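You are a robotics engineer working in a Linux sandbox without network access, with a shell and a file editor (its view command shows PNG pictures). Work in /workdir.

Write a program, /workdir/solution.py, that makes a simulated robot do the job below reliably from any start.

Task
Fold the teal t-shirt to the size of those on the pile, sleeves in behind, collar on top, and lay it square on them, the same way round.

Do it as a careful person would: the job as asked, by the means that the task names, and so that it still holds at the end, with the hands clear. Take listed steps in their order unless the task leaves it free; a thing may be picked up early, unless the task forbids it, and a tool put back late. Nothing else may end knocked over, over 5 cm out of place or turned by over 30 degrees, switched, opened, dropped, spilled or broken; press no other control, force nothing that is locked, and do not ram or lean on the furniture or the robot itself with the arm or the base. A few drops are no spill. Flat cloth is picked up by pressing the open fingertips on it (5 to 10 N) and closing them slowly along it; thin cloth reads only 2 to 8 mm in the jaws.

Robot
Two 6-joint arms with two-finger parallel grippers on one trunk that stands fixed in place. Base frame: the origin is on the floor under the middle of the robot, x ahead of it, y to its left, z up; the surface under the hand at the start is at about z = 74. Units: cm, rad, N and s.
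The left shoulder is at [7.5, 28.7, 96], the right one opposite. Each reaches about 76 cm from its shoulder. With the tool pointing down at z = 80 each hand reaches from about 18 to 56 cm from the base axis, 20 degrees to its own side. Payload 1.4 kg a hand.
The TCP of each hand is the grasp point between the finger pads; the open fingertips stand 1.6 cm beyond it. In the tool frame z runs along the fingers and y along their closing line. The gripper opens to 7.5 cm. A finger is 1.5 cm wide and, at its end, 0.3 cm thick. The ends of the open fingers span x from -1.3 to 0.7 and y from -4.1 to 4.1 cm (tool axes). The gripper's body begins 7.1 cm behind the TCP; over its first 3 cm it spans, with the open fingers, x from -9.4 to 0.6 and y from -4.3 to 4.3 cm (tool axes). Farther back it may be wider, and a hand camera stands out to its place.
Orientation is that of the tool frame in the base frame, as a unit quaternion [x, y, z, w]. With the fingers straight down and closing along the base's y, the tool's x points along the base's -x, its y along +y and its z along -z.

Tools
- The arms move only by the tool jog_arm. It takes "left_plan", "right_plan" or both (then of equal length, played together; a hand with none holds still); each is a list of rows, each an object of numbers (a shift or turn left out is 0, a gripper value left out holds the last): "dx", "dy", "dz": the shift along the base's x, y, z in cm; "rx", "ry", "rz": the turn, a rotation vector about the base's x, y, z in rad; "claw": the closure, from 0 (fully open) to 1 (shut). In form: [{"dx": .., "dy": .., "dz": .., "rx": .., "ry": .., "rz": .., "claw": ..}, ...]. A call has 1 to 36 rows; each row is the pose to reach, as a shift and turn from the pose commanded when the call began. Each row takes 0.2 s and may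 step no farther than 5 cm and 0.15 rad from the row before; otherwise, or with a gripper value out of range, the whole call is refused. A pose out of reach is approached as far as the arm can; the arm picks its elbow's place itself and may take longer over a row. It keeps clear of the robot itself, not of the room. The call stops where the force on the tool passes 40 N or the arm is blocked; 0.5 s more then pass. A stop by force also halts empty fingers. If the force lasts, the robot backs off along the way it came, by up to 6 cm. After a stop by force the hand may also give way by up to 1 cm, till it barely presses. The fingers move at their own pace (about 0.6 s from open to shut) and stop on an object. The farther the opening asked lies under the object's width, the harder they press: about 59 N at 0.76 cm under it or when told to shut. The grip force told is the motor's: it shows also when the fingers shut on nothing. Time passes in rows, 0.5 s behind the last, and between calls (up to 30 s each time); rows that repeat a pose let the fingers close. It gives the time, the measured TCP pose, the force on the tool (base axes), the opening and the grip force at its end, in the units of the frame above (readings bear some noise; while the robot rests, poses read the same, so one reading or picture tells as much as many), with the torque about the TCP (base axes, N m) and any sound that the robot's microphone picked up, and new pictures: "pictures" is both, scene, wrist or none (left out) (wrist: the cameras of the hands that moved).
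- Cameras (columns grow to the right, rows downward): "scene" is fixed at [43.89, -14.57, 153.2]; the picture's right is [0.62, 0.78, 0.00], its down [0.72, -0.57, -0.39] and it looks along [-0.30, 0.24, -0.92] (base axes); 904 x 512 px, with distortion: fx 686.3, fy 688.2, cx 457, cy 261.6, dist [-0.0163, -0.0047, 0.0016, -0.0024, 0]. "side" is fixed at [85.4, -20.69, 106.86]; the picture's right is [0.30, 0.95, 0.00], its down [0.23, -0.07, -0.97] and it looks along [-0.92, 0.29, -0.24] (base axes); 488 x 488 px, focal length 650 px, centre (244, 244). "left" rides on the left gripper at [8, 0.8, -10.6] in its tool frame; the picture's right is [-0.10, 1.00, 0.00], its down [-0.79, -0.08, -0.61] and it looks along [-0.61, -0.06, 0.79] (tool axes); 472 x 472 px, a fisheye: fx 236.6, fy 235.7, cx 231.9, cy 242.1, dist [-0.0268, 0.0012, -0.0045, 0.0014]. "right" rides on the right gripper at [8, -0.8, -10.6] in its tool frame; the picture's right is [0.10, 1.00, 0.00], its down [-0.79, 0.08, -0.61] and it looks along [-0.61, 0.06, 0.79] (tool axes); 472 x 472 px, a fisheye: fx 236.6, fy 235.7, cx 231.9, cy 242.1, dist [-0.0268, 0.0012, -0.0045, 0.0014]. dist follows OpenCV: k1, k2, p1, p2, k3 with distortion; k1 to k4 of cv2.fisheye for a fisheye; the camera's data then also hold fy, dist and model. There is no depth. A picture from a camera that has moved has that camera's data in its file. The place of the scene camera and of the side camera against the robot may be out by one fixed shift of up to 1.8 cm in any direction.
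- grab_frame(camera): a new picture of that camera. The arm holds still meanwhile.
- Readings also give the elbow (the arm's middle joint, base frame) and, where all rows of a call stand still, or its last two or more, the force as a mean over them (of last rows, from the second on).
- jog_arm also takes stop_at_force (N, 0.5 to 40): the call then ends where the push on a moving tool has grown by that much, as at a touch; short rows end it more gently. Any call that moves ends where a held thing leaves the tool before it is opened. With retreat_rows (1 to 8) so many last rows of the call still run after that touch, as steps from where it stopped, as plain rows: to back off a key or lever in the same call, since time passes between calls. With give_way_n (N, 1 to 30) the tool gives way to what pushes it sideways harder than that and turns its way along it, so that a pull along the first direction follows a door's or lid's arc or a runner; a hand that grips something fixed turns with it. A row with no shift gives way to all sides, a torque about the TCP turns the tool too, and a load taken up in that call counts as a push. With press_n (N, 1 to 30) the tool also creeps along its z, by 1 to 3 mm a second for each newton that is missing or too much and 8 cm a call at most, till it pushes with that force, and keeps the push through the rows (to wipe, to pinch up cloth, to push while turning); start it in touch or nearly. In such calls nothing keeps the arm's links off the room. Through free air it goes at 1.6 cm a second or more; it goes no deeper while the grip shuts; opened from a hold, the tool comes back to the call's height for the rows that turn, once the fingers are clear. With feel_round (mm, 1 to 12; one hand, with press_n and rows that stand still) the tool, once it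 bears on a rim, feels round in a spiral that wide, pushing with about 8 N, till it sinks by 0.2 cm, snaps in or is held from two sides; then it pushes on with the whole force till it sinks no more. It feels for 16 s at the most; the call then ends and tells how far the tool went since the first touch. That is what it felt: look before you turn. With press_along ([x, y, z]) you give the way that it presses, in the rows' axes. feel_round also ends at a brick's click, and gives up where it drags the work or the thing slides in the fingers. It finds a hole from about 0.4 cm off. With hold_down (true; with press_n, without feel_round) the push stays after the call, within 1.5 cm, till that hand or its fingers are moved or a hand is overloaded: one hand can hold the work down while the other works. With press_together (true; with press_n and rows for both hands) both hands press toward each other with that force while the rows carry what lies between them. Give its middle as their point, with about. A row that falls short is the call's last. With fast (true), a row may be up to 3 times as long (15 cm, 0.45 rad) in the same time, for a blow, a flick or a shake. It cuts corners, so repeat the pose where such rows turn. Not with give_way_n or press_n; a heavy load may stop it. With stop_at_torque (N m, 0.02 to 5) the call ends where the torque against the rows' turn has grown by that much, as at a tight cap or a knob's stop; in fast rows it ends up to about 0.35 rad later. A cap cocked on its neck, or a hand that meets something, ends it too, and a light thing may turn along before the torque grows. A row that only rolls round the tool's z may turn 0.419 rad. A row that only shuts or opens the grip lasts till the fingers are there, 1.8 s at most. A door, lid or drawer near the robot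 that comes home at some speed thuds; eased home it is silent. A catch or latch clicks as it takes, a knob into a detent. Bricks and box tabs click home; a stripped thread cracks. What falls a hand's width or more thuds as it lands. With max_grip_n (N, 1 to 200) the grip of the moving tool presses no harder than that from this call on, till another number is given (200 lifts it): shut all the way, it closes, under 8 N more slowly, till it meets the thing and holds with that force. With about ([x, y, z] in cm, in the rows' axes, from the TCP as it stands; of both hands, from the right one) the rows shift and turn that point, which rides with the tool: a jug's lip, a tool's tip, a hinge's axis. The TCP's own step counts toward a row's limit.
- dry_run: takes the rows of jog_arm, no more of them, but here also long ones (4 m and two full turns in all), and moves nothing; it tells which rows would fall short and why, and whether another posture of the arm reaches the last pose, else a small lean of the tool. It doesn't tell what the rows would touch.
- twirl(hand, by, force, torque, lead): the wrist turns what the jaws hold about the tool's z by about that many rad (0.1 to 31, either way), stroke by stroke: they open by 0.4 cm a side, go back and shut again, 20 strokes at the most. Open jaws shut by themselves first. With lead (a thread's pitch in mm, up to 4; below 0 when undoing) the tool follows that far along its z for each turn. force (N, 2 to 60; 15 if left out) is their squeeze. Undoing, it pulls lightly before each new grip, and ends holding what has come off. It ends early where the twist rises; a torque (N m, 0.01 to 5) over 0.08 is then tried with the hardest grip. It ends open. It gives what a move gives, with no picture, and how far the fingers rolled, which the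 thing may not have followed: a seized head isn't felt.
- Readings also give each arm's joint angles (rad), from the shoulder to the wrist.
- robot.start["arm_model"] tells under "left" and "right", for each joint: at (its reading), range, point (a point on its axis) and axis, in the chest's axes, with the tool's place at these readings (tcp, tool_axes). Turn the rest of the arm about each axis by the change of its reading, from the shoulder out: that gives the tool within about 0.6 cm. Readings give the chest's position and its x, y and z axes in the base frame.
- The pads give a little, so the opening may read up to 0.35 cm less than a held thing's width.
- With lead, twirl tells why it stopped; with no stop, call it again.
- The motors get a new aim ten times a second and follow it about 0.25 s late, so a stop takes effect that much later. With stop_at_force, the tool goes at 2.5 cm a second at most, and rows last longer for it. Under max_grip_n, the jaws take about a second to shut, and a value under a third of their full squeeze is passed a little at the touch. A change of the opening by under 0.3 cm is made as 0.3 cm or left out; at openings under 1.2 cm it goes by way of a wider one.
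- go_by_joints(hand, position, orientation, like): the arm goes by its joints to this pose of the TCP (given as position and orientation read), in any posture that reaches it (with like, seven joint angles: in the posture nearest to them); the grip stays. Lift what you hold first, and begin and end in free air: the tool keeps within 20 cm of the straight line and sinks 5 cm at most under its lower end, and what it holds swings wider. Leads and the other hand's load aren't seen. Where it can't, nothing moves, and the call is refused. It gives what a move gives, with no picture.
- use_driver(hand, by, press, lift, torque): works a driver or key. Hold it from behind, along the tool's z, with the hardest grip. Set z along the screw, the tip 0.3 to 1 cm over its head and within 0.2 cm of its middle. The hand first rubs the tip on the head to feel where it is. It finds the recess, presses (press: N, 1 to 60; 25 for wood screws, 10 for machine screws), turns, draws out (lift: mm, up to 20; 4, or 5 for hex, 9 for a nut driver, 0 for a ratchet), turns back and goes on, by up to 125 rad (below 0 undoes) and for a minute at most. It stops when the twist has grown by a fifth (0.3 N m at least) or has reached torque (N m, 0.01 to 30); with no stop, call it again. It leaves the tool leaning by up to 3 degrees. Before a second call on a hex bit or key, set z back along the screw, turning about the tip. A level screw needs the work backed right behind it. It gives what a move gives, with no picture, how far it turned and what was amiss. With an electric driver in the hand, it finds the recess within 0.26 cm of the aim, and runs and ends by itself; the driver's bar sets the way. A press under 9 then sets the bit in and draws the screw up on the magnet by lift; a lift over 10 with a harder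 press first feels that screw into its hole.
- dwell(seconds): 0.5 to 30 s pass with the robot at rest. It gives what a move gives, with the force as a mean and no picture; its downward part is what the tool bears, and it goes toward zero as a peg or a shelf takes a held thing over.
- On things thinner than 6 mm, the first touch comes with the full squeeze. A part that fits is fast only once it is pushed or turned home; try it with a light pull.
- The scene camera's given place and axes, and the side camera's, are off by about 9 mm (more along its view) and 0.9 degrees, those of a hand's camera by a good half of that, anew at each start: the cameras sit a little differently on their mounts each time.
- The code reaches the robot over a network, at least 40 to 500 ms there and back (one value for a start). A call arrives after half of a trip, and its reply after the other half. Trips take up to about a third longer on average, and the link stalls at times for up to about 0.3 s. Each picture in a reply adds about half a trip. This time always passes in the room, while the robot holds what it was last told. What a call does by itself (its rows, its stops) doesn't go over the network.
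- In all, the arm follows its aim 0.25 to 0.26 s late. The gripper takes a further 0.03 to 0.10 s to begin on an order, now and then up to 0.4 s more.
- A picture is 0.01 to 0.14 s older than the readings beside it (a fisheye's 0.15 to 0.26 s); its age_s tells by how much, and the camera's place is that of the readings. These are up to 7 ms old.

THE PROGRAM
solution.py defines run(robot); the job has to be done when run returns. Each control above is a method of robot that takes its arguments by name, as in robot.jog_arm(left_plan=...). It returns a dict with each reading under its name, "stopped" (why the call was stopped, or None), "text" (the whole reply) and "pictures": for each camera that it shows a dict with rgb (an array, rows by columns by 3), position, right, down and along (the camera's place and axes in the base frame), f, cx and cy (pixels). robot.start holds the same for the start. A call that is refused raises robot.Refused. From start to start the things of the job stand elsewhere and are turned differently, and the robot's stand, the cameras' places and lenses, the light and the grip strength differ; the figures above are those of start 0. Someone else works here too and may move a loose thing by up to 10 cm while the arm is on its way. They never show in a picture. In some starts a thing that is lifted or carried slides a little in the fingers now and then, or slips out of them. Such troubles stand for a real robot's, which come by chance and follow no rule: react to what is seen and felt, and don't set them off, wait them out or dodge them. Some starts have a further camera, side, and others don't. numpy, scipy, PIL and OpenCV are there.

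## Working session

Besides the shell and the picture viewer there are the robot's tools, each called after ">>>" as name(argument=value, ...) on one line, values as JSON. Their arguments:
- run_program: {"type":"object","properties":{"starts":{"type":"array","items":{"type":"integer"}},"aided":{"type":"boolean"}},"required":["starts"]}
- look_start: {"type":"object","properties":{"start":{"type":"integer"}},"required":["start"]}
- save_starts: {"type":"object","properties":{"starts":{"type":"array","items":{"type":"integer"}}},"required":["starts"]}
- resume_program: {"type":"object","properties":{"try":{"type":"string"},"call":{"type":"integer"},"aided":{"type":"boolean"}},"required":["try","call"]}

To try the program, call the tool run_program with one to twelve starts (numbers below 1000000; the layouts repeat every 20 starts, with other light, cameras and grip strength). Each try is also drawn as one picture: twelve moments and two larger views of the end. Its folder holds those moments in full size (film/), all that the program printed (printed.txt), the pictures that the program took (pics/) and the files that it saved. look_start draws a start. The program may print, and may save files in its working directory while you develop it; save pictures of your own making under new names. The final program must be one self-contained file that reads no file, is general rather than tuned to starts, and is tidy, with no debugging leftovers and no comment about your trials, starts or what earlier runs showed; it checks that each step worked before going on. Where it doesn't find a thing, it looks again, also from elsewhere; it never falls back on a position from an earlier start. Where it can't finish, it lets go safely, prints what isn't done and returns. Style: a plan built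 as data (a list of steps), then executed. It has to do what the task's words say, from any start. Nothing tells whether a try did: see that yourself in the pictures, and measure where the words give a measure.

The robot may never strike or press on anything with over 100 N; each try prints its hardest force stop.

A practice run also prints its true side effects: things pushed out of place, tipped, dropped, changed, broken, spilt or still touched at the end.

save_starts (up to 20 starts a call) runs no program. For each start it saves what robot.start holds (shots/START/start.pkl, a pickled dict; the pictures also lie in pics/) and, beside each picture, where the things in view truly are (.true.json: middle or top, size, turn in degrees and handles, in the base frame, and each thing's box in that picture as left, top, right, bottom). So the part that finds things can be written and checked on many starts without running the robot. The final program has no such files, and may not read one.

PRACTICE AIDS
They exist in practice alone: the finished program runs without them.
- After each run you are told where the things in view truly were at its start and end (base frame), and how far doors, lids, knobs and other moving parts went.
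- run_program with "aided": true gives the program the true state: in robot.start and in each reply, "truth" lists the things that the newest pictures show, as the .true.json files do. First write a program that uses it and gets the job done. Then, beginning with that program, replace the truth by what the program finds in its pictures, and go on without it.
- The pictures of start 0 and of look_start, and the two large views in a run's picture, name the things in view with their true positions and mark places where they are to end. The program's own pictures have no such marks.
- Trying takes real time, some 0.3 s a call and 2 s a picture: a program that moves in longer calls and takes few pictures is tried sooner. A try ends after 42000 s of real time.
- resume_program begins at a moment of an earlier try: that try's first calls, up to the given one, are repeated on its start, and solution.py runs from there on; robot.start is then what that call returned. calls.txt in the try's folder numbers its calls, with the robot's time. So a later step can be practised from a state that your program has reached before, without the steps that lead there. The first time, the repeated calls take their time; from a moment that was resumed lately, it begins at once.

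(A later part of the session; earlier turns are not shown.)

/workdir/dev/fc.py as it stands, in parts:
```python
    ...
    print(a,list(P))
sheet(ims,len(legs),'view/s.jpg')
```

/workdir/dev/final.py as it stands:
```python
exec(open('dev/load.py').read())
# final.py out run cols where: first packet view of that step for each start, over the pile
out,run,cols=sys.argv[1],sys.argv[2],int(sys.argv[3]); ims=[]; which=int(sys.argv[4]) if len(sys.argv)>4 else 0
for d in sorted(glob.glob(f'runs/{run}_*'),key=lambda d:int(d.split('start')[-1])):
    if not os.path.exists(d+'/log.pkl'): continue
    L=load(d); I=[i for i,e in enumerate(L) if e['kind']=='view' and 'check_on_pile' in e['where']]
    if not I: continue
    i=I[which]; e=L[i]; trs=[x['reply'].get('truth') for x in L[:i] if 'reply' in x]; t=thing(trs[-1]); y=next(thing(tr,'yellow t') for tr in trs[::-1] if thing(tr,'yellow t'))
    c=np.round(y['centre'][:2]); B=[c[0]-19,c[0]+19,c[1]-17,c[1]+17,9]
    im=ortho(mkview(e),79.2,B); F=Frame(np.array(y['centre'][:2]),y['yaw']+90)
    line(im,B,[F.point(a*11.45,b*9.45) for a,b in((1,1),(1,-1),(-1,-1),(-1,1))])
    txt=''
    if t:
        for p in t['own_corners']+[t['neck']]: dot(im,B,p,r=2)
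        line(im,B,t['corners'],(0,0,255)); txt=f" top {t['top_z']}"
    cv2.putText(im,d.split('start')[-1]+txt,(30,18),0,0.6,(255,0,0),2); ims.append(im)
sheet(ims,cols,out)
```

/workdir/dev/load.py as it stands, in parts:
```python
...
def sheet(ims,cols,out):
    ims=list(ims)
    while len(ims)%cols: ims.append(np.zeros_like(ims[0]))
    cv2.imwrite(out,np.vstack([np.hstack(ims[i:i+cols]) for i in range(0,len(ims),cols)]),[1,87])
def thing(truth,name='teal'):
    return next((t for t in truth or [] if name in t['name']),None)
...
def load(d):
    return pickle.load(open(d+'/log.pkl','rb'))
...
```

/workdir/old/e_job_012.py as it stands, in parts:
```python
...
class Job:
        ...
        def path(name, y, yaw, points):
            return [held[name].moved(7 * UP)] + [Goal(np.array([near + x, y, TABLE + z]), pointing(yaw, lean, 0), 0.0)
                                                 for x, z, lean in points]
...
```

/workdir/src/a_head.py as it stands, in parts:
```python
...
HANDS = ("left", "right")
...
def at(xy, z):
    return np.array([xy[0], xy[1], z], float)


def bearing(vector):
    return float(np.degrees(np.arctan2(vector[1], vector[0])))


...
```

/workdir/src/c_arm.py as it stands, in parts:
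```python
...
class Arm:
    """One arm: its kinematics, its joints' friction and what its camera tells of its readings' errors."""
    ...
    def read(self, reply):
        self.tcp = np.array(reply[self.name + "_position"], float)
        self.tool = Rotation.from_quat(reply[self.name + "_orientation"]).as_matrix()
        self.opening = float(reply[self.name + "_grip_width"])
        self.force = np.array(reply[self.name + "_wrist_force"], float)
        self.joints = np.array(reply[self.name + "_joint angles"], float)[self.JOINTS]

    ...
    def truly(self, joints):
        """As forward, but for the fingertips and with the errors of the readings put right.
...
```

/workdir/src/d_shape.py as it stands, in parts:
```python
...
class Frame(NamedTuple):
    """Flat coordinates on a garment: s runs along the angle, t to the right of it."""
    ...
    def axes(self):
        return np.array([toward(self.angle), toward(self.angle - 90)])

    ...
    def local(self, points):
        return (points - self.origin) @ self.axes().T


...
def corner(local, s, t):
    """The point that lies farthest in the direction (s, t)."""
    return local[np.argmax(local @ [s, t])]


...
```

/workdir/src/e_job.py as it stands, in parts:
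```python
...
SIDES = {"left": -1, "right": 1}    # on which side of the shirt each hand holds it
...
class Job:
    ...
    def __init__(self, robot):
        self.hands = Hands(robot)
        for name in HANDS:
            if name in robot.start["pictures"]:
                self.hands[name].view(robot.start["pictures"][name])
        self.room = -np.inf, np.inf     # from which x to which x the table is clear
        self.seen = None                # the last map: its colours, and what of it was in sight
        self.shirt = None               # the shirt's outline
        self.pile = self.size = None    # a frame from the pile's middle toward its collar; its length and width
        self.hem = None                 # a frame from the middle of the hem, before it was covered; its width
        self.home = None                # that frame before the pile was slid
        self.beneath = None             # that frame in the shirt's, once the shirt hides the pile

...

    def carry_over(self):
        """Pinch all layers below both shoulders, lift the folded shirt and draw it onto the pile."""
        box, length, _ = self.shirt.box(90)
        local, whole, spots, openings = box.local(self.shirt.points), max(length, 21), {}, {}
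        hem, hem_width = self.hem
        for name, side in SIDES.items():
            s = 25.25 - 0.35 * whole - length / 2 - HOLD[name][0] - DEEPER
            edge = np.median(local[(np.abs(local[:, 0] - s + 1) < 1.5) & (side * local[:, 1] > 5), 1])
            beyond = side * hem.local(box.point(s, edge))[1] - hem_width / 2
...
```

```bash
cd /workdir; python dev/final.py view/g.jpg 036 4; python dev/ql.py 036; python dev/sq.py 036; python dev/p7.py 036
```

```text
      rough  fill     l     w waist rough     h worst   nks   nkt    ms    mt shear  turn   len    wf    LR | PITCH  RISE TENSI  SIDE EXTRA GATHE   ang    px  len0
6243    7.5  0.93  21.2  19.4   2.2   3.9   4.6   3.1  -1.2   0.1  -0.5   0.6   4.3   2.0  19.8  19.5  -3.1 |  -8.8   0.3   0.3   0.1   1.3   0.7  30.0  50.2  22.9
6267    3.9  0.95  21.4  19.8   0.7   4.4   4.9   1.9  -1.1   0.9  -0.5  -0.1   0.8   1.7  20.2  20.4   1.1 | -15.5   0.0   1.4  -0.3   0.5   0.9   2.0  31.5  23.2
6291    4.4  0.94  21.3  19.1   1.9   4.3   4.0   2.8  -1.3  -0.3  -0.7  -0.1   4.4   0.7  20.1  19.9  -2.4 | -18.8   0.4   2.2  -0.2   0.8   0.8  24.0  45.4  23.4
6313    1.9  0.95  22.0  19.3   1.4   2.9   3.7   2.5  -0.7   1.9  -0.9   0.8   3.1   4.9  21.8  17.9  -1.0 | -13.8   0.2   2.0  -0.4   1.2   0.5  21.0  43.7  24.3
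6334    8.0  0.91  21.5  19.6   3.8   3.5   4.4   2.9  -1.2  -0.1  -0.4   0.7   6.2   2.9  19.7  19.8  -1.8 | -12.2   0.2   0.7  -0.5   1.0   0.9  21.0  40.6  24.0
6356   10.7  0.87  21.4  18.3   3.4   5.0   5.0   5.2  -1.4   0.1   0.7  -0.4   1.3 -10.3  18.6  19.0  -2.7 | -27.2   0.1   1.6  -0.0   1.1   0.7   6.0  36.7  24.1
6378    5.9  0.92  21.3  19.6   2.2   3.9   5.0   1.7  -1.8  -0.1  -0.1  -0.6   4.6  -0.7  20.5  18.3  -1.4 | -25.5   0.1   1.1  -0.1   0.1   0.6  15.0  41.1  24.5
6399   12.0  0.85  25.2  21.0   7.6   3.2   5.5   5.1  -0.8   0.2  -3.4   0.3   2.6  -0.5  24.5  20.5  -3.3 | -17.2   0.2   0.1  -0.5   0.4   1.1  19.0  41.5  23.7
6401    3.8  0.95  21.0  19.4   2.0   2.5   4.8   3.1  -2.5  -0.9  -1.4  -0.0   3.2   1.9  20.6  19.9  -1.0 | -23.8   0.4   0.5  -0.8   0.9   0.5   6.0  36.0  23.9
6422    5.3  0.94  20.6  19.7   1.4   4.4   4.6   3.0  -1.4  -0.5  -0.6  -0.3  -2.1  -5.8  19.3  20.0  -1.2 | -10.5   0.3   1.8  -0.2   0.2   0.4  11.0  40.8  22.9
6448   13.6  0.85  25.7  19.9   7.8   3.7   4.8   5.7  -1.1   2.1  -3.2  -0.0  -2.8  -2.0  25.9  19.3  -2.8 | -20.5   0.1   0.9  -0.6   0.3   0.3  11.0  39.5  23.0
6472    2.8  0.96  21.2  20.2   1.0   3.8   4.4   1.3  -0.8   0.5  -0.2   0.1   1.2  -1.9  21.0  19.7  -0.7 | -22.2   0.4   2.4  -0.7   0.6   1.0   9.0  39.4  23.5
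mean    6.6   0.9  22.0  19.6   2.9   3.8   4.6   3.2  -1.3   0.3  -0.9   0.1   2.2  -0.6  21.0  19.5  -1.7
sd      3.6   0.0   1.6   0.6   2.3   0.7   0.5   1.4   0.5   0.9   1.1   0.4   2.6   4.0   2.1   0.8   1.2
PITCH                                                   0.4               0.6         0.4                  
RISE   -0.5   0.5  -0.4        -0.4  -0.4  -0.4  -0.4        -0.4                                          
TENSI  -0.6   0.5  -0.4        -0.6   0.4  -0.6  -0.4               0.5                                 0.4
SIDE               -0.4  -0.5         0.7                           0.6                    -0.6            
EXTRA                    -0.5              -0.5                           0.6   0.5        -0.4            
GATHE                     0.4                                                   0.4               0.5      
ang                                        -0.4                           0.6   0.6   0.5              -0.6
px                                         -0.4                           0.4   0.4                    -0.6
len0                                                                            0.5              -0.6      
6243 v0 | -3.1,-0.5 -0.9, 0.1  0.6, 1.1  1.5, 1.5 nk -1.2, 0.1 h4.6 []
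6267 v1 | -1.9,-1.0 -1.9, 0.5  1.4, 0.3  0.3,-0.2 nk -1.1, 0.9 h4.9 []
6291 v0 | -2.8,-1.4 -1.4,-0.4  0.3, 0.7  1.2, 0.7 nk -1.3,-0.3 h4.0 []
6313 v1 | -2.5, 0.8 -0.3,-0.2  0.2, 1.3 -0.9, 1.4 nk -0.7, 1.9 h3.7 []
6334 v0 | -2.9,-0.9 -1.0, 0.0  1.3, 1.7  1.2, 1.9 nk -1.2,-0.1 h4.4 []
6356 v1 | -0.4,-0.7 -2.5,-0.6  0.4,-0.4  5.2, 0.0 nk -1.4, 0.1 h5.0 []
6378 v0 | -1.6,-1.2 -1.1,-1.7  0.6,-0.1  1.5, 0.6 nk -1.8,-0.1 h5.0 []
6399 v1 | -3.3,-1.0 -1.8, 0.6 -5.1,-2.3 -3.2, 3.9 nk -0.8, 0.2 h5.5 []
6401 v0 | -3.1,-1.1 -2.0,-0.1 -0.2, 0.6 -0.3, 0.5 nk -2.5,-0.9 h4.8 []
6422 v1 | -1.7,-0.5 -3.0, 0.6 -0.0,-0.3  2.5,-1.1 nk -1.4,-0.5 h4.6 []
6448 v0 | -2.0, 0.3 -1.3, 0.7 -5.7,-3.4 -3.7, 2.3 nk -1.1, 2.1 h4.8 []
6472 v1 | -1.1,-0.5 -1.3, 0.3  0.2, 0.7  1.2,-0.2 nk -0.8, 0.5 h4.4 []
run start | L in down w drop | R in down w drop | hem dt L R, ds | spots t in strip frame | hem edges
36 6472 [ 1.3  2.5  4.6 -1.1] [1.8 1.9 8.4 0.2] [ 0.6 -0.1 -1. ] [ 2.1 17.7] [ 0.2 19.7]
36 6399 [ 1.8  2.5  5.9 15.8] [0.5 1.9 8.5 2. ] [ 0.2 -0.8 -0.1] [ 2.2 17.5] [ 0.2 18.7]
36 6401 [ 1.4  1.8  7.  -2.2] [ 0.9  0.7  8.  -0.4] [ 0.6 -0.7 -0.9] [ 1.4 16.7] [-0.6 18.3]
36 6313 [ 2.5  0.5  7.  -1.6] [ 2.4  1.8 14.6 -0.4] [ 0.4  0.1 -0.8] [ 2.5 16.4] [-0.4 18.8]
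36 6334 [ 1.8  2.4  7.2 -1.5] [0.9 0.9 8.8 0.5] [ 0.1 -1.5 -0.8] [ 1.4 15.8] [-0.5 18.2]
36 6378 [ 1.9  1.9  7.2 -2.7] [ 1.3  0.8 10.9 -0.1] [ 0.3 -0.2 -0.9] [ 2.3 15.8] [ 0.1 17.3]
36 6267 [ 2.3  2.7  7.5 -0.9] [ 1.5  1.9 12.6  0. ] [ 0.2 -1.3 -0.4] [ 1.5 15.6] [-1.  18.5]
36 6422 [ 2.   2.5  7.5 -1. ] [2.5 2.2 8.4 1.1] [ 0.5 -0.5  0.2] [ 1.7 15.8] [-0.7 18.9]
36 6448 [ 1.7  1.   8.  18.4] [-1.1  0.8 21.4  0.7] [-0.2 -2.9 -0.2] [ 1.1 15.2] [-0.4 17. ]
36 6243 [ 2.9  2.4 11.9 -0.9] [0.8 1.6 7.9 0.6] [-1.  -2.1 -0.2] [ 2.  15.8] [ 0.1 18.8]
36 6356 [ 2.5  2.8 16.3 -2.8] [2.  1.5 8.6 0.3] [ 0.1 -1.2 -0.6] [ 2.5 15.7] [-0.1 18.9]
36 6291 [ 2.3  2.  24.5 -0.5] [1.5 1.6 8.6 1.1] [-0.6 -1.4 -0.3] [ 1.7 15.8] [ 0.1 18.8]
36.0 [ 2.   2.1  9.5  1.6  1.2  1.5 10.6  0.5  0.1 -1.1 -0.5  1.9 16.2 -0.3 18.5] 
     [0.4 0.7 5.4 7.  0.9 0.5 3.8 0.7 0.5 0.8 0.4 0.5 0.7 0.4 0.7]
drops [[  36.  6399.     1.8    2.5    5.9   15.8    0.5    1.9    8.5    2. ]
 [  36.  6448.     1.7    1.     8.    18.4   -1.1    0.8   21.4    0.7]]
```

View /workdir/view/g.jpg

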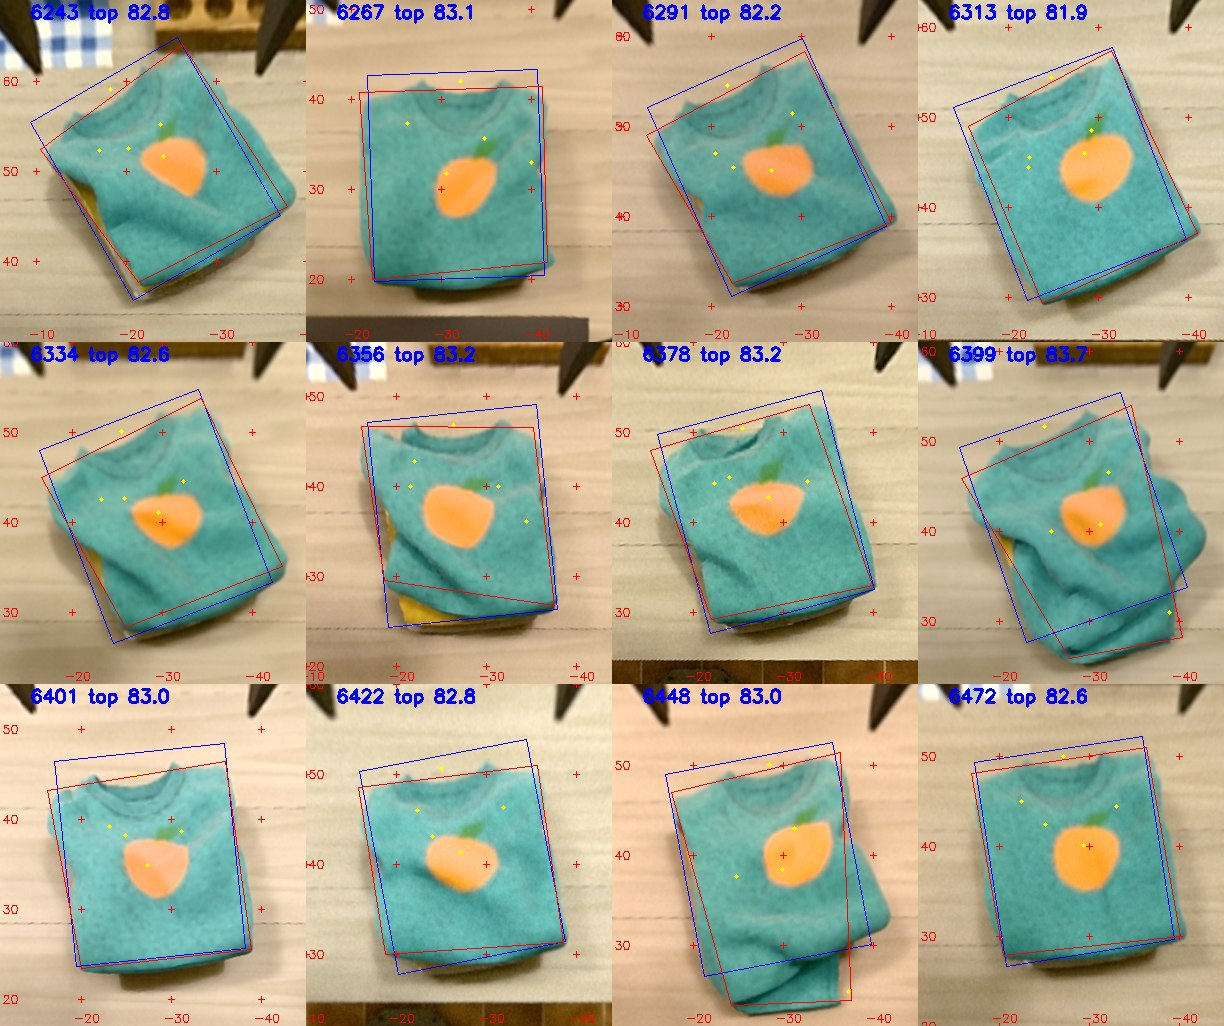

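```bash
cd /workdir; cat dev/p7.py; for r in 029 030 031 032 033; do echo $r $(grep -h "^VARIANTS" -A2 runs/${r}_*/solution.py | head -3 | cut -c1-260); grep -h "ROLL =" runs/${r}_*/solution.py | head -1; done
```

```text
exec(open('dev/load.py').read())
R=[]
for run in sys.argv[1:]:
  for d in sorted(glob.glob(f'runs/{run}_*'),key=lambda d:int(d.split('start')[-1])):
    if not os.path.exists(d+'/log.pkl'): continue
    L=load(d); K=[i for i,e in enumerate(L) if e.get('tag')=='held' and 'carry' in e['where']]
    H=[i for i,e in enumerate(L) if e.get('tag')=='half']
    if not K or not H: continue
    k=K[0]; ic=max(i for i,e in enumerate(L[:k]) if e.get('tag')=='carry'); c=L[ic]
    tr=lambda i: next(thing(x['reply'].get('truth')) for x in L[:i][::-1] if 'reply' in x and thing(x['reply'].get('truth')))
    t0=tr(H[0]); t1=tr(ic); P=[i for i,e in enumerate(L) if e['kind']=='view' and 'check_on_pile' in e['where']]
    if not P: continue
    t2=tr(P[0]); h=L[H[0]]; S=Frame(np.array(h['frame'][0]),h['frame'][1])
    F0=Frame(np.array(t0['centre'][:2]),90); cs=F0.local(np.array(t0['corners'])[:,:2]); own0=F0.local(np.array(t0['own_corners'])[:2,:2])
    hn,hf=corner(cs,1,-1),corner(cs,1,1); a=own0[0,1]-hn[1]; b=hf[1]-own0[1,1]
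    box=Frame(np.array(c['box'][0]),c['box'][1]); own=box.local(np.array(t1['own_corners'])[:2,:2])
    sp={n:np.array(v) for n,v in c['spots'].items()}
    o0,o1=S.local(np.array(t0['own_corners'])[:2,:2]),S.local(np.array(t1['own_corners'])[:2,:2])
    nk=lambda t: np.linalg.norm(np.array(t['own_corners'])[:2,:2]-t['neck'][:2],axis=1)
    W=list(L[k]['widths'].values()); drop=nk(t2)-nk(t1)
    R.append([int(run),int(d[-4:]),sp['left'][1]-(own[0,1]-a),own[0,0]-sp['left'][0],W[0]*10,drop[0],own[1,1]+b-sp['right'][1],own[1,0]-sp['right'][0],W[1]*10,drop[1],*(o1-o0)[:,1],(o1-o0)[:,0].mean()+h['drag'],S.local(box.point(*sp['left']))[1],S.local(box.point(*sp['right']))[1],S.local(F0.point(*hn))[1],S.local(F0.point(*hf))[1]])
R=np.array(R); pickle.dump(R,open('view/r7.pkl','wb'))
print('run start | L in down w drop | R in down w drop | hem dt L R, ds | spots t in strip frame | hem edges')
for r in R[np.argsort(R[:,4])][:26]: print(int(r[0]),int(r[1]),r[2:6],r[6:10],r[10:13],r[13:15],r[15:])
for run in set(R[:,0]): print(run,R[R[:,0]==run][:,2:].mean(0),'\n    ',R[R[:,0]==run][:,2:].std(0))
print('drops',R[(R[:,5]>4)|(R[:,9]>4)][:,:10])
029 VARIANTS = [PULL, HIGH, PULL | dict(PITCH=60), HIGH | dict(PITCH=60, HALF_OVER=2.3)] # ---- development harness
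AHEAD, ASIDE, SWAY, TAUT, TWIST, ROLL = 1.4, -0.3, 0, 1.2, -4.5, 4
030 VARIANTS = [{}, dict(SQUARE='pinch') | R8, R8, dict(SQUARE='pinch')] # ---- development harness
AHEAD, ASIDE, SWAY, TAUT, TWIST, ROLL = 1.0, -0.3, 0, 1.2, -4.5, {'left': 4, 'right': 4}
031 VARIANTS = [{}, dict(ROLL={'left': -3, 'right': 5}, ALL_LAYERS=0.62)] # ---- development harness
AHEAD, ASIDE, TAUT, ROLL = 1.0, -0.3, 1.2, {'left': 0, 'right': 5}
032 VARIANTS = [{}, dict(EASE=0.6)] # ---- development harness
AHEAD, ASIDE, TAUT, ROLL = 0.9, 0.0, 1.2, {'left': 0, 'right': 5}
033 VARIANTS = [{}, dict(BACK=4.5)] # ---- development harness
AHEAD, ASIDE, TAUT, ROLL = 0.6, 0.0, 1.2, {'left': 0, 'right': 5}
```

```bash
cd /workdir; cat > dev/p18.py <<'E'
exec(open('dev/load.py').read())
# p18.py RUNS: the carry pinch of each hand in detail
import importlib.util
R=[]
for run in sys.argv[1:]:
  for d in sorted(glob.glob(f'runs/{run}_*'),key=lambda d:int(d.split('start')[-1])):
    if not os.path.exists(d+'/log.pkl'): continue
    L=load(d); K=[i for i,e in enumerate(L) if e.get('tag')=='held' and 'carry' in e['where']]; H=[i for i,e in enumerate(L) if e.get('tag')=='half']
    P=[i for i,e in enumerate(L) if e['kind']=='view' and 'check_on_pile' in e['where']]
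    if not K or not H or not P: continue
    k=K[-1] if K[-1]<P[0] else K[0]; ic=max(i for i,e in enumerate(L[:k]) if e.get('tag')=='carry'); c=L[ic]
    tr=lambda i: next(thing(x['reply'].get('truth')) for x in L[:i][::-1] if 'reply' in x and thing(x['reply'].get('truth')))
    t0,t1,t2=tr(H[0]),tr(ic),tr(P[0])
    F0=Frame(np.array(t0['centre'][:2]),90); cs=F0.local(np.array(t0['corners'])[:,:2]); own0=F0.local(np.array(t0['own_corners'])[:2,:2])
    hn,hf=corner(cs,1,-1),corner(cs,1,1); a=own0[0,1]-hn[1]; b=hf[1]-own0[1,1]
    box=Frame(np.array(c['box'][0]),c['box'][1]); own=box.local(np.array(t1['own_corners'])[:2,:2]); ct=box.local(np.array(t1['corners'])[:,:2])
    nk=lambda t: np.linalg.norm(np.array(t['own_corners'])[:2,:2]-t['neck'][:2],axis=1); drop=nk(t2)-nk(t1)
    J=[e for e in L[ic:k] if e['kind']=='jog_arm' and 'pinch' in e['where']]; start=pickle.load(open('shots/4/start.pkl','rb'))
    for j,(h,side) in enumerate(SIDES.items()):
        arm=Arm(h,start); arm.errors=[e for e in L[:k] if e['kind']=='view' and e['name']==h][-1]['errors']
        slip=[e for e in L[ic:k] if e.get('tag')=='slip' and e['name']==h][-1]['slip']
        out=[]
        for e in (J[-2],J[-1]):
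            r=e['reply']; q=np.array(r[h+'_joint angles'])[arm.JOINTS]; tip,tool=arm.truly(q)[:2]; tip=tip+at(slip,0)
            y=tool[:,1]*np.sign(tool[:2,1]@box.axes()[1])*side
            out.append((box.local(tip[:2]),tip[2]-74,np.degrees(np.arcsin(-y[2])),r[h+'_grip_width'],r[h+'_wrist_force'][2],bearing(box.axes()@y[:2]*side)-90))
        hem=own[0,1]-a if j==0 else own[1,1]+b; top=np.mean([corner(ct,1,side)[1],corner(ct,-1,side)[1]])
        o,s=out
        R.append([int(run),int(d[-4:]),j,side*(hem-o[0][1]),side*(top-o[0][1]),own[j,0]-o[0][0],o[3],o[1],o[2],o[4],o[5],side*(s[0][1]-o[0][1]),s[0][0]-o[0][0],s[1],slip[2],s[3]*10,drop[j],a if j==0 else b])
R=np.array(R); names='run n hand hemIn topIn down open z roll F yaw dOut dS zShut slipz w drop flap'.split(); pickle.dump((R,names),open('/tmp/p18.pkl','wb'))
print(names)
for j in (0,1):
    X=R[R[:,2]==j]; print(HANDS[j],len(X),'\n',X[:,3:].mean(0),'\n',X[:,3:].std(0)); 
    for r in X[X[:,16]>4]: print('  drop',r[:2].astype(int),r[3:])
    print('  corr w',{n:round(float(np.corrcoef(X[:,i],np.log(X[:,15]))[0,1]),1) for i,n in enumerate(names) if i>2})
E
python dev/p18.py 029 030 031 032 033 034 035 036
```

```text
['run', 'n', 'hand', 'hemIn', 'topIn', 'down', 'open', 'z', 'roll', 'F', 'yaw', 'dOut', 'dS', 'zShut', 'slipz', 'w', 'drop', 'flap']
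left 94 
 [  1.8   1.8   1.8   6.9   0.5   1.1  11.9 -19.9  -1.   -0.    0.5  -0.6   7.4   0.5   4.7] 
 [0.8 0.6 0.6 0.6 0.2 2.2 2.6 2.7 0.3 0.3 0.1 0.3 2.8 4.8 0.4]
  drop [  29 4480] [ -0.3   1.4   3.1   6.2   0.5   3.8  13.4 -19.2  -1.2   0.3   0.6  -0.5   4.5   8.1   4.5]
  drop [  29 4553] [ -0.8   0.4   2.    6.2   0.1   3.6   8.1 -19.   -0.8   0.6   0.4  -0.8   4.2  10.2   4.2]
  drop [  30 4692] [  0.9   1.    2.8   6.4   0.6   6.9  21.8 -19.2  -0.2  -0.3   0.5  -1.3   3.7  14.7   4.9]
  drop [  30 4741] [  1.5   1.3   1.3   6.1   0.6   6.8  21.8 -19.4  -1.    0.1   0.4  -0.3   4.3  15.3   5.2]
  drop [  30 4764] [  1.1   1.4   1.6   7.4   0.6   6.6  13.2 -19.8  -0.8   0.3   0.4  -1.    4.8  14.1   5.3]
  drop [  31 5067] [  1.    1.4   1.7   7.5   0.4  -3.    7.9 -19.6  -1.    0.4   0.3  -0.4   4.6  11.9   4.3]
  drop [  32 5127] [  1.2   1.7   1.9   6.2   0.5   0.   10.8 -19.2  -1.2   0.2   0.4  -0.2   5.1  15.9   4.5]
  drop [  32 5268] [  0.2   1.2   1.    6.2   0.4   0.   10.5 -19.2  -1.    0.2   0.4  -0.4   4.3  14.9   5. ]
  drop [  36 6399] [  1.9   2.    2.6   6.7   0.6   0.6  12.9 -18.9  -0.9   0.3   0.7  -0.6   5.9  15.8   4.2]
  drop [  36 6448] [  1.5   1.9   1.    4.7   0.3  -0.    8.6 -19.3  -0.3   0.1   0.4  -1.3   8.   18.4   5.6]
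  corr w {'hemIn': 0.6, 'topIn': 0.7, 'down': 0.2, 'open': 0.5, 'z': -0.1, 'roll': -0.4, 'F': -0.3, 'yaw': -0.2, 'dOut': 0.0, 'dS': -0.0, 'zShut': -0.1, 'slipz': -0.1, 'w': 1.0, 'drop': -0.4, 'flap': -0.0}
right 94 
 [ 1.6  2.3  1.4  6.5  0.7  4.8  9.4 15.2 -1.5  0.4  0.8  0.3  9.1  0.3  5. ] 
 [1.2 0.7 0.5 1.2 0.2 1.  1.2 1.8 0.5 0.3 0.2 0.3 2.1 1.  1. ]
  corr w {'hemIn': 0.3, 'topIn': 0.5, 'down': -0.1, 'open': 0.3, 'z': 0.0, 'roll': 0.2, 'F': -0.0, 'yaw': -0.0, 'dOut': 0.0, 'dS': -0.1, 'zShut': -0.1, 'slipz': -0.3, 'w': 1.0, 'drop': -0.1, 'flap': 0.1}
```

```bash
cd /workdir; python - <<'E'
exec(open('dev/load.py').read())
for d in sorted(glob.glob('runs/036_*')):
    L=load(d); E=[e for e in L if e['kind']=='jog_arm' and 'carry_over' in e['where'] and 'aim_at' not in e['where']]
    print(d[-4:],' | '.join('%.2f %.2f'%(e['reply']['left_grip_width'],e['reply']['right_grip_width'])+(' z %.0f %.0f'%tuple(np.array(thing(e['reply']['truth'])['own_corners'])[:2,2]-e['reply']['left_position'][2]) if e['reply'].get('pictures') else '') for e in E[-7:-2]),[E[-7]['reply'][h+'_grasp_force'] for h in HANDS])
E
python - <<'E'
exec(open('dev/load.py').read())
ims=[]
for n in (6399,6448,6472,6401,6356,6243):
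    L=load(glob.glob(f'runs/036_*{n}')[0]); v=[e for e in L if e['kind']=='view' and 'carry_over' in e['where'] and e['name']=='left'][-1]['data']['rgb']
    E=[e for e in L if e['kind']=='jog_arm' and e['reply'].get('pictures') and 'carry_over' in e['where']]
    ims.append([cv2.putText(cv2.resize(np.uint8((r[30:370,60:400,::-1]/255.)**0.75*255),(215,215),interpolation=cv2.INTER_AREA),str(n),(3,14),0,0.5,(0,255,255),1) for r in (v,E[0]['reply']['pictures']['left']['rgb'],E[1]['reply']['pictures']['left']['rgb'])])
sheet([im for row in zip(*ims) for im in row],6,'view/s.jpg')
E
```

```text
6243 1.19 0.79 | 0.76 0.76 z -3 -4 | 0.72 0.76 z -4 -6 | 0.72 0.76 z -4 -5 | 0.72 0.76 z -3 -5 [4.1, 25.0]
6267 0.75 1.26 | 0.50 0.91 z -4 -4 | 0.50 0.86 z -3 -5 | 0.50 0.86 z -3 -5 | 0.50 0.86 z -3 -5 [10.6, 14.6]
6291 2.45 0.86 | 0.79 0.82 z -2 -3 | 0.77 0.79 z -2 -4 | 0.77 0.79 z -2 -4 | 0.77 0.79 z -2 -3 [0.1, 19.3]
6313 0.70 1.46 | 0.68 1.04 z -3 -4 | 0.65 1.03 z -3 -4 | 0.65 1.03 z -3 -4 | 0.65 1.03 z -3 -3 [24.2, 10.8]
6334 0.72 0.88 | 0.68 0.84 z -4 -5 | 0.66 0.82 z -4 -5 | 0.66 0.80 z -4 -6 | 0.66 0.80 z -4 -5 [25.9, 44.2]
6356 1.63 0.86 | 1.03 0.86 z -3 -4 | 0.99 0.80 z -2 -4 | 0.99 0.80 z -2 -4 | 0.97 0.80 z -2 -5 [10.0, 47.6]
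6378 0.72 1.09 | 0.67 0.90 z -3 -3 | 0.67 0.88 z -3 -3 | 0.67 0.88 z -3 -4 | 0.67 0.88 z -3 -3 [16.7, 24.8]
6399 0.59 0.85 | 0.56 0.83 z -18 -6 | 0.56 0.81 z -22 -6 | 0.56 0.81 z -15 -6 | 0.56 0.81 z -9 -4 [37.1, 51.1]
6401 0.70 0.80 | 0.70 0.80 z -2 -3 | 0.67 0.77 z -2 -3 | 0.67 0.77 z -2 -3 | 0.67 0.77 z -2 -3 [36.3, 54.0]
6422 0.75 0.84 | 0.72 0.81 z -2 -3 | 0.70 0.78 z -2 -3 | 0.70 0.78 z -2 -3 | 0.70 0.78 z -2 -3 [40.0, 51.2]
6448 0.80 2.14 | 0.44 0.98 z -21 -6 | 0.44 0.95 z -23 -5 | 0.44 0.95 z -16 -6 | 0.43 0.95 z -10 -5 [3.8, 1.0]
6472 0.46 0.84 | 0.43 0.81 z -3 -2 | 0.43 0.76 z -3 -3 | 0.43 0.76 z -2 -3 | 0.43 0.76 z -2 -2 [53.0, 28.1]
```

View /workdir/view/s.jpg

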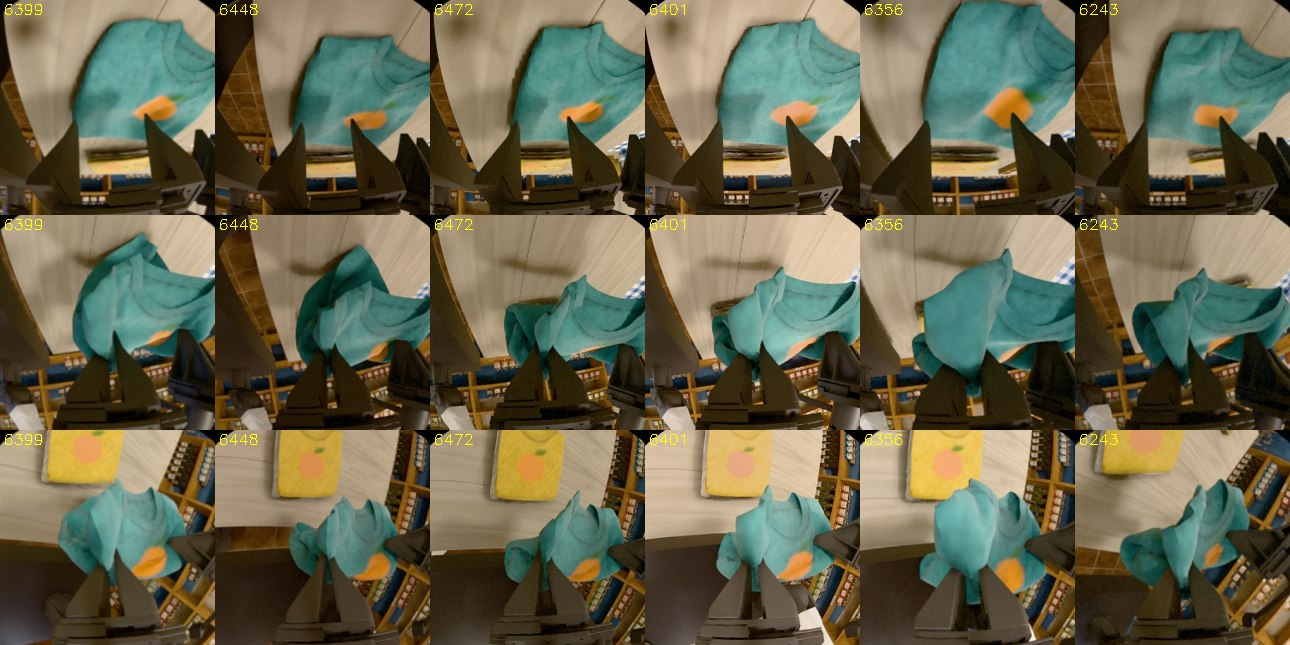

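```bash
cd /workdir; ls; wc -l src/*; cat src/a_head.py src/b_view.py
```

```text
__pycache__
dev
old
pics
runs
shots
solution.py
src
start0
view
   61 src/a_head.py
  149 src/b_view.py
  290 src/c_arm.py
  128 src/d_shape.py
  606 src/e_job.py
 1234 total
"""Fold the teal t-shirt and lay it on the pile.

Lengths are in cm in the robot's base frame, angles in degrees unless noted.
"""
import re
from contextlib import suppress
from functools import partial
from typing import Callable, NamedTuple

import cv2
import numpy as np
from scipy.optimize import least_squares
from scipy.spatial import cKDTree
from scipy.spatial.transform import Rotation

HANDS = ("left", "right")
TABLE = 74.0                # height of the table top
OPEN = 7.5                  # widest opening of a gripper
TIP = 1.6                   # the fingertips stand this far beyond the TCP


class Trouble(Exception):
    """A step did not work."""


class PastMending(Trouble):
    """A step did not work, and another try cannot put that right."""


class OutOfReach(Trouble):
    """An arm cannot get there."""


def unit(vector):
    return np.asarray(vector, float) / np.linalg.norm(vector)


def at(xy, z):
    return np.array([xy[0], xy[1], z], float)


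def bearing(vector):
    return float(np.degrees(np.arctan2(vector[1], vector[0])))


def wrap(angle):
    return (angle + 180) % 360 - 180


def toward(angle):
    return np.array([np.cos(np.radians(angle)), np.sin(np.radians(angle))])


def turn_matrix(vector):
    return cv2.Rodrigues(np.asarray(vector, float))[0]


def turn_vector(matrix):
    return Rotation.from_matrix(matrix).as_rotvec()


# ------------------------------------------------------------------ cameras

MAP_ORIGIN = np.array([8.0, -66.0])     # the table as a picture from above:
MAP_SIZE = (300, 460)                   # columns run along x, rows along y
MAP_SCALE = 4.0                         # pixels per cm
MAP_XY = MAP_ORIGIN + np.stack(np.meshgrid(*map(np.arange, MAP_SIZE)), -1) / MAP_SCALE


def tealness(rgb):
    """About 3.5 on the teal shirt and -1 on the table; a colour cast shifts both alike."""
    red, green, blue = np.moveaxis(rgb.astype(np.float32), -1, 0)
    return np.where(blue < 1.35 * green + 5, (green - red) / (green + red + 30) / 0.085, 0)


def teal(colours, seen):
    """Which pixels of a map show the teal shirt."""
    value = tealness(colours) * seen
    return value > max(1, np.percentile(np.r_[value[value > 1], 0], 85) - 3)


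def yellowness(rgb):
    """Over 1 on the top shirt of the pile, but not on its print."""
    red, green, blue = np.moveaxis(rgb.astype(np.float32), -1, 0)
    return np.where((red > 0.9 * green) & (green > 0.64 * red), (green - blue) / (green + blue + 40) / 0.22, 0)


class View:
    """A picture of a hand's fisheye camera, with the tool's pose as it was read."""

    def __init__(self, picture, tcp, tool, opening):
        self.rgb = np.asarray(picture["rgb"])
        self.focal = np.array([picture["f"], picture.get("fy", picture["f"])])
        self.centre = np.array([picture["cx"], picture["cy"]])
        self.dist = np.asarray(picture["dist"], float)
        self.axes = np.array([picture[name] for name in ("right", "down", "along")], float)
        self.place = np.array(picture["position"], float)
        self.tcp, self.tool, self.opening = tcp, tool, opening
        self.edges, self.lengths = self.room_edges()

    def stretch(self, angle):
        return 1 + sum(k * angle ** (2 * i + 2) for i, k in enumerate(self.dist[:4]))

    def pixels(self, points):
        local = (points - self.place) @ self.axes.T
        radius = np.hypot(local[..., 0], local[..., 1]) + 1e-9
        angle = np.minimum(np.arctan2(radius, local[..., 2]), 1.4)
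        return self.centre + self.focal * local[..., :2] * (angle * self.stretch(angle) / radius)[..., None]

    def rays(self, pixels):
        flat = (pixels - self.centre) / self.focal
        radius = np.linalg.norm(flat, axis=-1, keepdims=True) + 1e-9
        angle = radius
        for _ in range(5):
            angle = radius / self.stretch(angle)
        return np.concatenate([flat / radius * np.sin(angle), np.cos(angle)], -1) @ self.axes

    def clear(self, rays, margin=0.35):
        """Which rays lie in the picture's circle and pass by the hand's own gripper."""
        local, eye = rays @ self.tool, (self.place - self.tcp) @ self.tool
        reach = eye[0] / np.maximum(-local[..., 0], 1e-3)
        side, depth = np.abs(eye[1] + reach * local[..., 1]), eye[2] + reach * local[..., 2]
        shut = (OPEN - self.opening) / 2
        outer = np.interp(depth, [-9.0, -8.8, -6.5, -4.8, -0.5, 2.3], [1.8, 4.2, 6.6, 6.6, 4.9, 4.2])
        inner = np.interp(depth, [-5.9, -5.7, 0.0, 2.3], [-9.0, 2.5, 3.4, 3.9])
        hidden = ((depth < 2.3 + margin) & (side > inner - shut - margin)
                  & (side < outer - shut * (depth > -6.5) + margin))
        return ~hidden & (rays @ self.axes[2] > np.cos(1.06))

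    def fingertip(self, guess):
        """The pixel of the dark finger's point near a guessed pixel."""
        column, row = np.round(guess).astype(int)
        patch = cv2.GaussianBlur(self.rgb[row - 26:row + 40, column - 26:column + 27, 1], (0, 0), 0.6)
        patch = cv2.resize(patch, None, fx=3, fy=3, interpolation=cv2.INTER_CUBIC).astype(float)
        dark, light = np.percentile(patch[-30:], 15), np.percentile(patch[:90], 30)
        count, labels = cv2.connectedComponents((patch <= dark + 0.4 * abs(light - dark)).astype(np.uint8))
        rows, columns = np.nonzero(labels == 1 + np.bincount(labels[-1], minlength=count)[1:].argmax())
        point = [columns[rows < rows.min() + 6].mean(), rows.min()]
        return np.array([column - 26, row - 26]) + (np.array(point) - 1) / 3

    def mount(self):
        """The camera's place in the tool frame, from where it sees the open fingertips; or None."""
        half = self.opening / 2 + 0.15
        tips = self.tcp + np.array([[0.65, -half, TIP], [0.65, half, TIP]]) @ self.tool.T
        rays = self.rays(np.array([self.fingertip(guess) for guess in self.pixels(tips)]))
        across = [np.eye(3) - np.outer(ray, ray) for ray in rays]
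        place = np.linalg.solve(across[0] + across[1], across[0] @ tips[0] + across[1] @ tips[1])
        if np.linalg.norm(across[0] @ (tips[0] - place)) > 0.09 or np.linalg.norm(place - self.place) > 2.2:
            return None
        return (place - self.tcp) @ self.tool

    def room_edges(self):
        """Rays to both ends of the straight edges that belong to neither gripper nor shirts."""
        grey = cv2.GaussianBlur(cv2.cvtColor(self.rgb, cv2.COLOR_RGB2GRAY).astype(np.float32), (0, 0), 0.9)
        found = cv2.createLineSegmentDetector(cv2.LSD_REFINE_STD, 1.0).detect(np.uint8(np.sqrt(grey * 255)))[0]
        ends = np.zeros((0, 2, 2)) if found is None else found.reshape(-1, 2, 2).astype(float)
        length = np.linalg.norm(ends[:, 0] - ends[:, 1], axis=1)
        middle = ends.mean(1)
        cloth = cv2.dilate(np.uint8(tealness(cv2.blur(self.rgb, (5, 5))) > 2), np.ones((15, 15)))
        column, row = np.clip(middle.astype(int), 0, np.array(grey.shape[::-1]) - 1).T
        keep = (length > 9) & self.clear(self.rays(middle), 1.2) & (cloth[row, column] == 0)
        return self.rays(ends[keep]), length[keep]

    def tilt(self, guess, spread):
        """The turn (a rotation vector) that makes the room's edges run along the base's axes.

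        It is sought within about `spread` degrees of the guess. Also gives how well it is known.
        """
        normals = np.cross(self.edges[:, 0], self.edges[:, 1])
        normals /= np.linalg.norm(normals, axis=1, keepdims=True)
        middles = self.edges.sum(1) / np.linalg.norm(self.edges.sum(1), axis=1, keepdims=True)
        lever = np.sqrt(np.maximum(1 - middles ** 2, 0.05))
        noise = (np.radians(0.25) + 0.25 / self.lengths)[:, None]
        prior = np.radians(spread) ** -2

        steps = np.radians(spread) * np.linspace(-2.1, 2.1, 13)
        trials = np.stack(np.meshgrid(steps, steps, steps), -1).reshape(-1, 3)
        miss = np.abs(normals @ Rotation.from_rotvec(guess + trials).as_matrix().transpose(0, 2, 1)) / lever
        votes = np.exp(-(miss.min(2) / (noise[:, 0] + np.radians(0.8))) ** 2) @ self.lengths
        turn = guess + trials[np.argmax((votes + 1) * (1 - 0.02 * prior * (trials ** 2).sum(1)))]

        for slack in np.radians([1.0, 0.7, 0.5, 0.3, 0.15, 0, 0, 0]):
            turned = normals @ turn_matrix(turn).T
            miss = turned / lever
            weight = (noise + slack) ** -2 / (1 + (miss / (1.5 * (noise + slack))) ** 2) ** 2
            weight *= np.abs(miss) == np.abs(miss).min(1, keepdims=True)
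            hessian, slope = prior * np.eye(3), prior * (turn - guess)
            for axis in range(3):
                rate = np.cross(turned, np.eye(3)[axis]) / lever[:, [axis]]
                hessian += (rate * weight[:, [axis]]).T @ rate
                slope += rate.T @ (weight[:, axis] * miss[:, axis])
            turn = turn - np.linalg.solve(hessian, slope)
        return turn, np.sqrt(np.diag(np.linalg.inv(hessian)))

    def put_right(self, shift, turn, mount):
        """Shift and turn the tool's pose as read, and set the camera on its true mount."""
        self.tcp = self.tcp + shift
        self.tool, self.axes = turn_matrix(turn) @ self.tool, self.axes @ turn_matrix(turn).T
        self.place = self.tcp + self.tool @ mount

    def from_above(self, height):
        """The map's colours as if all lay at this height, and which of its pixels are in sight."""
        points = np.dstack([MAP_XY, np.full(MAP_XY.shape[:2], height)])
        pixels = self.pixels(points).astype(np.float32)
        rays = (points - self.place) / np.linalg.norm(points - self.place, axis=-1, keepdims=True)
        inside = (pixels > 1).all(-1) & (pixels < np.array(self.rgb.shape[1::-1]) - 2).all(-1)
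        colours = cv2.remap(self.rgb, pixels[..., 0], pixels[..., 1], cv2.INTER_LINEAR)
        return colours, inside & self.clear(rays)
```

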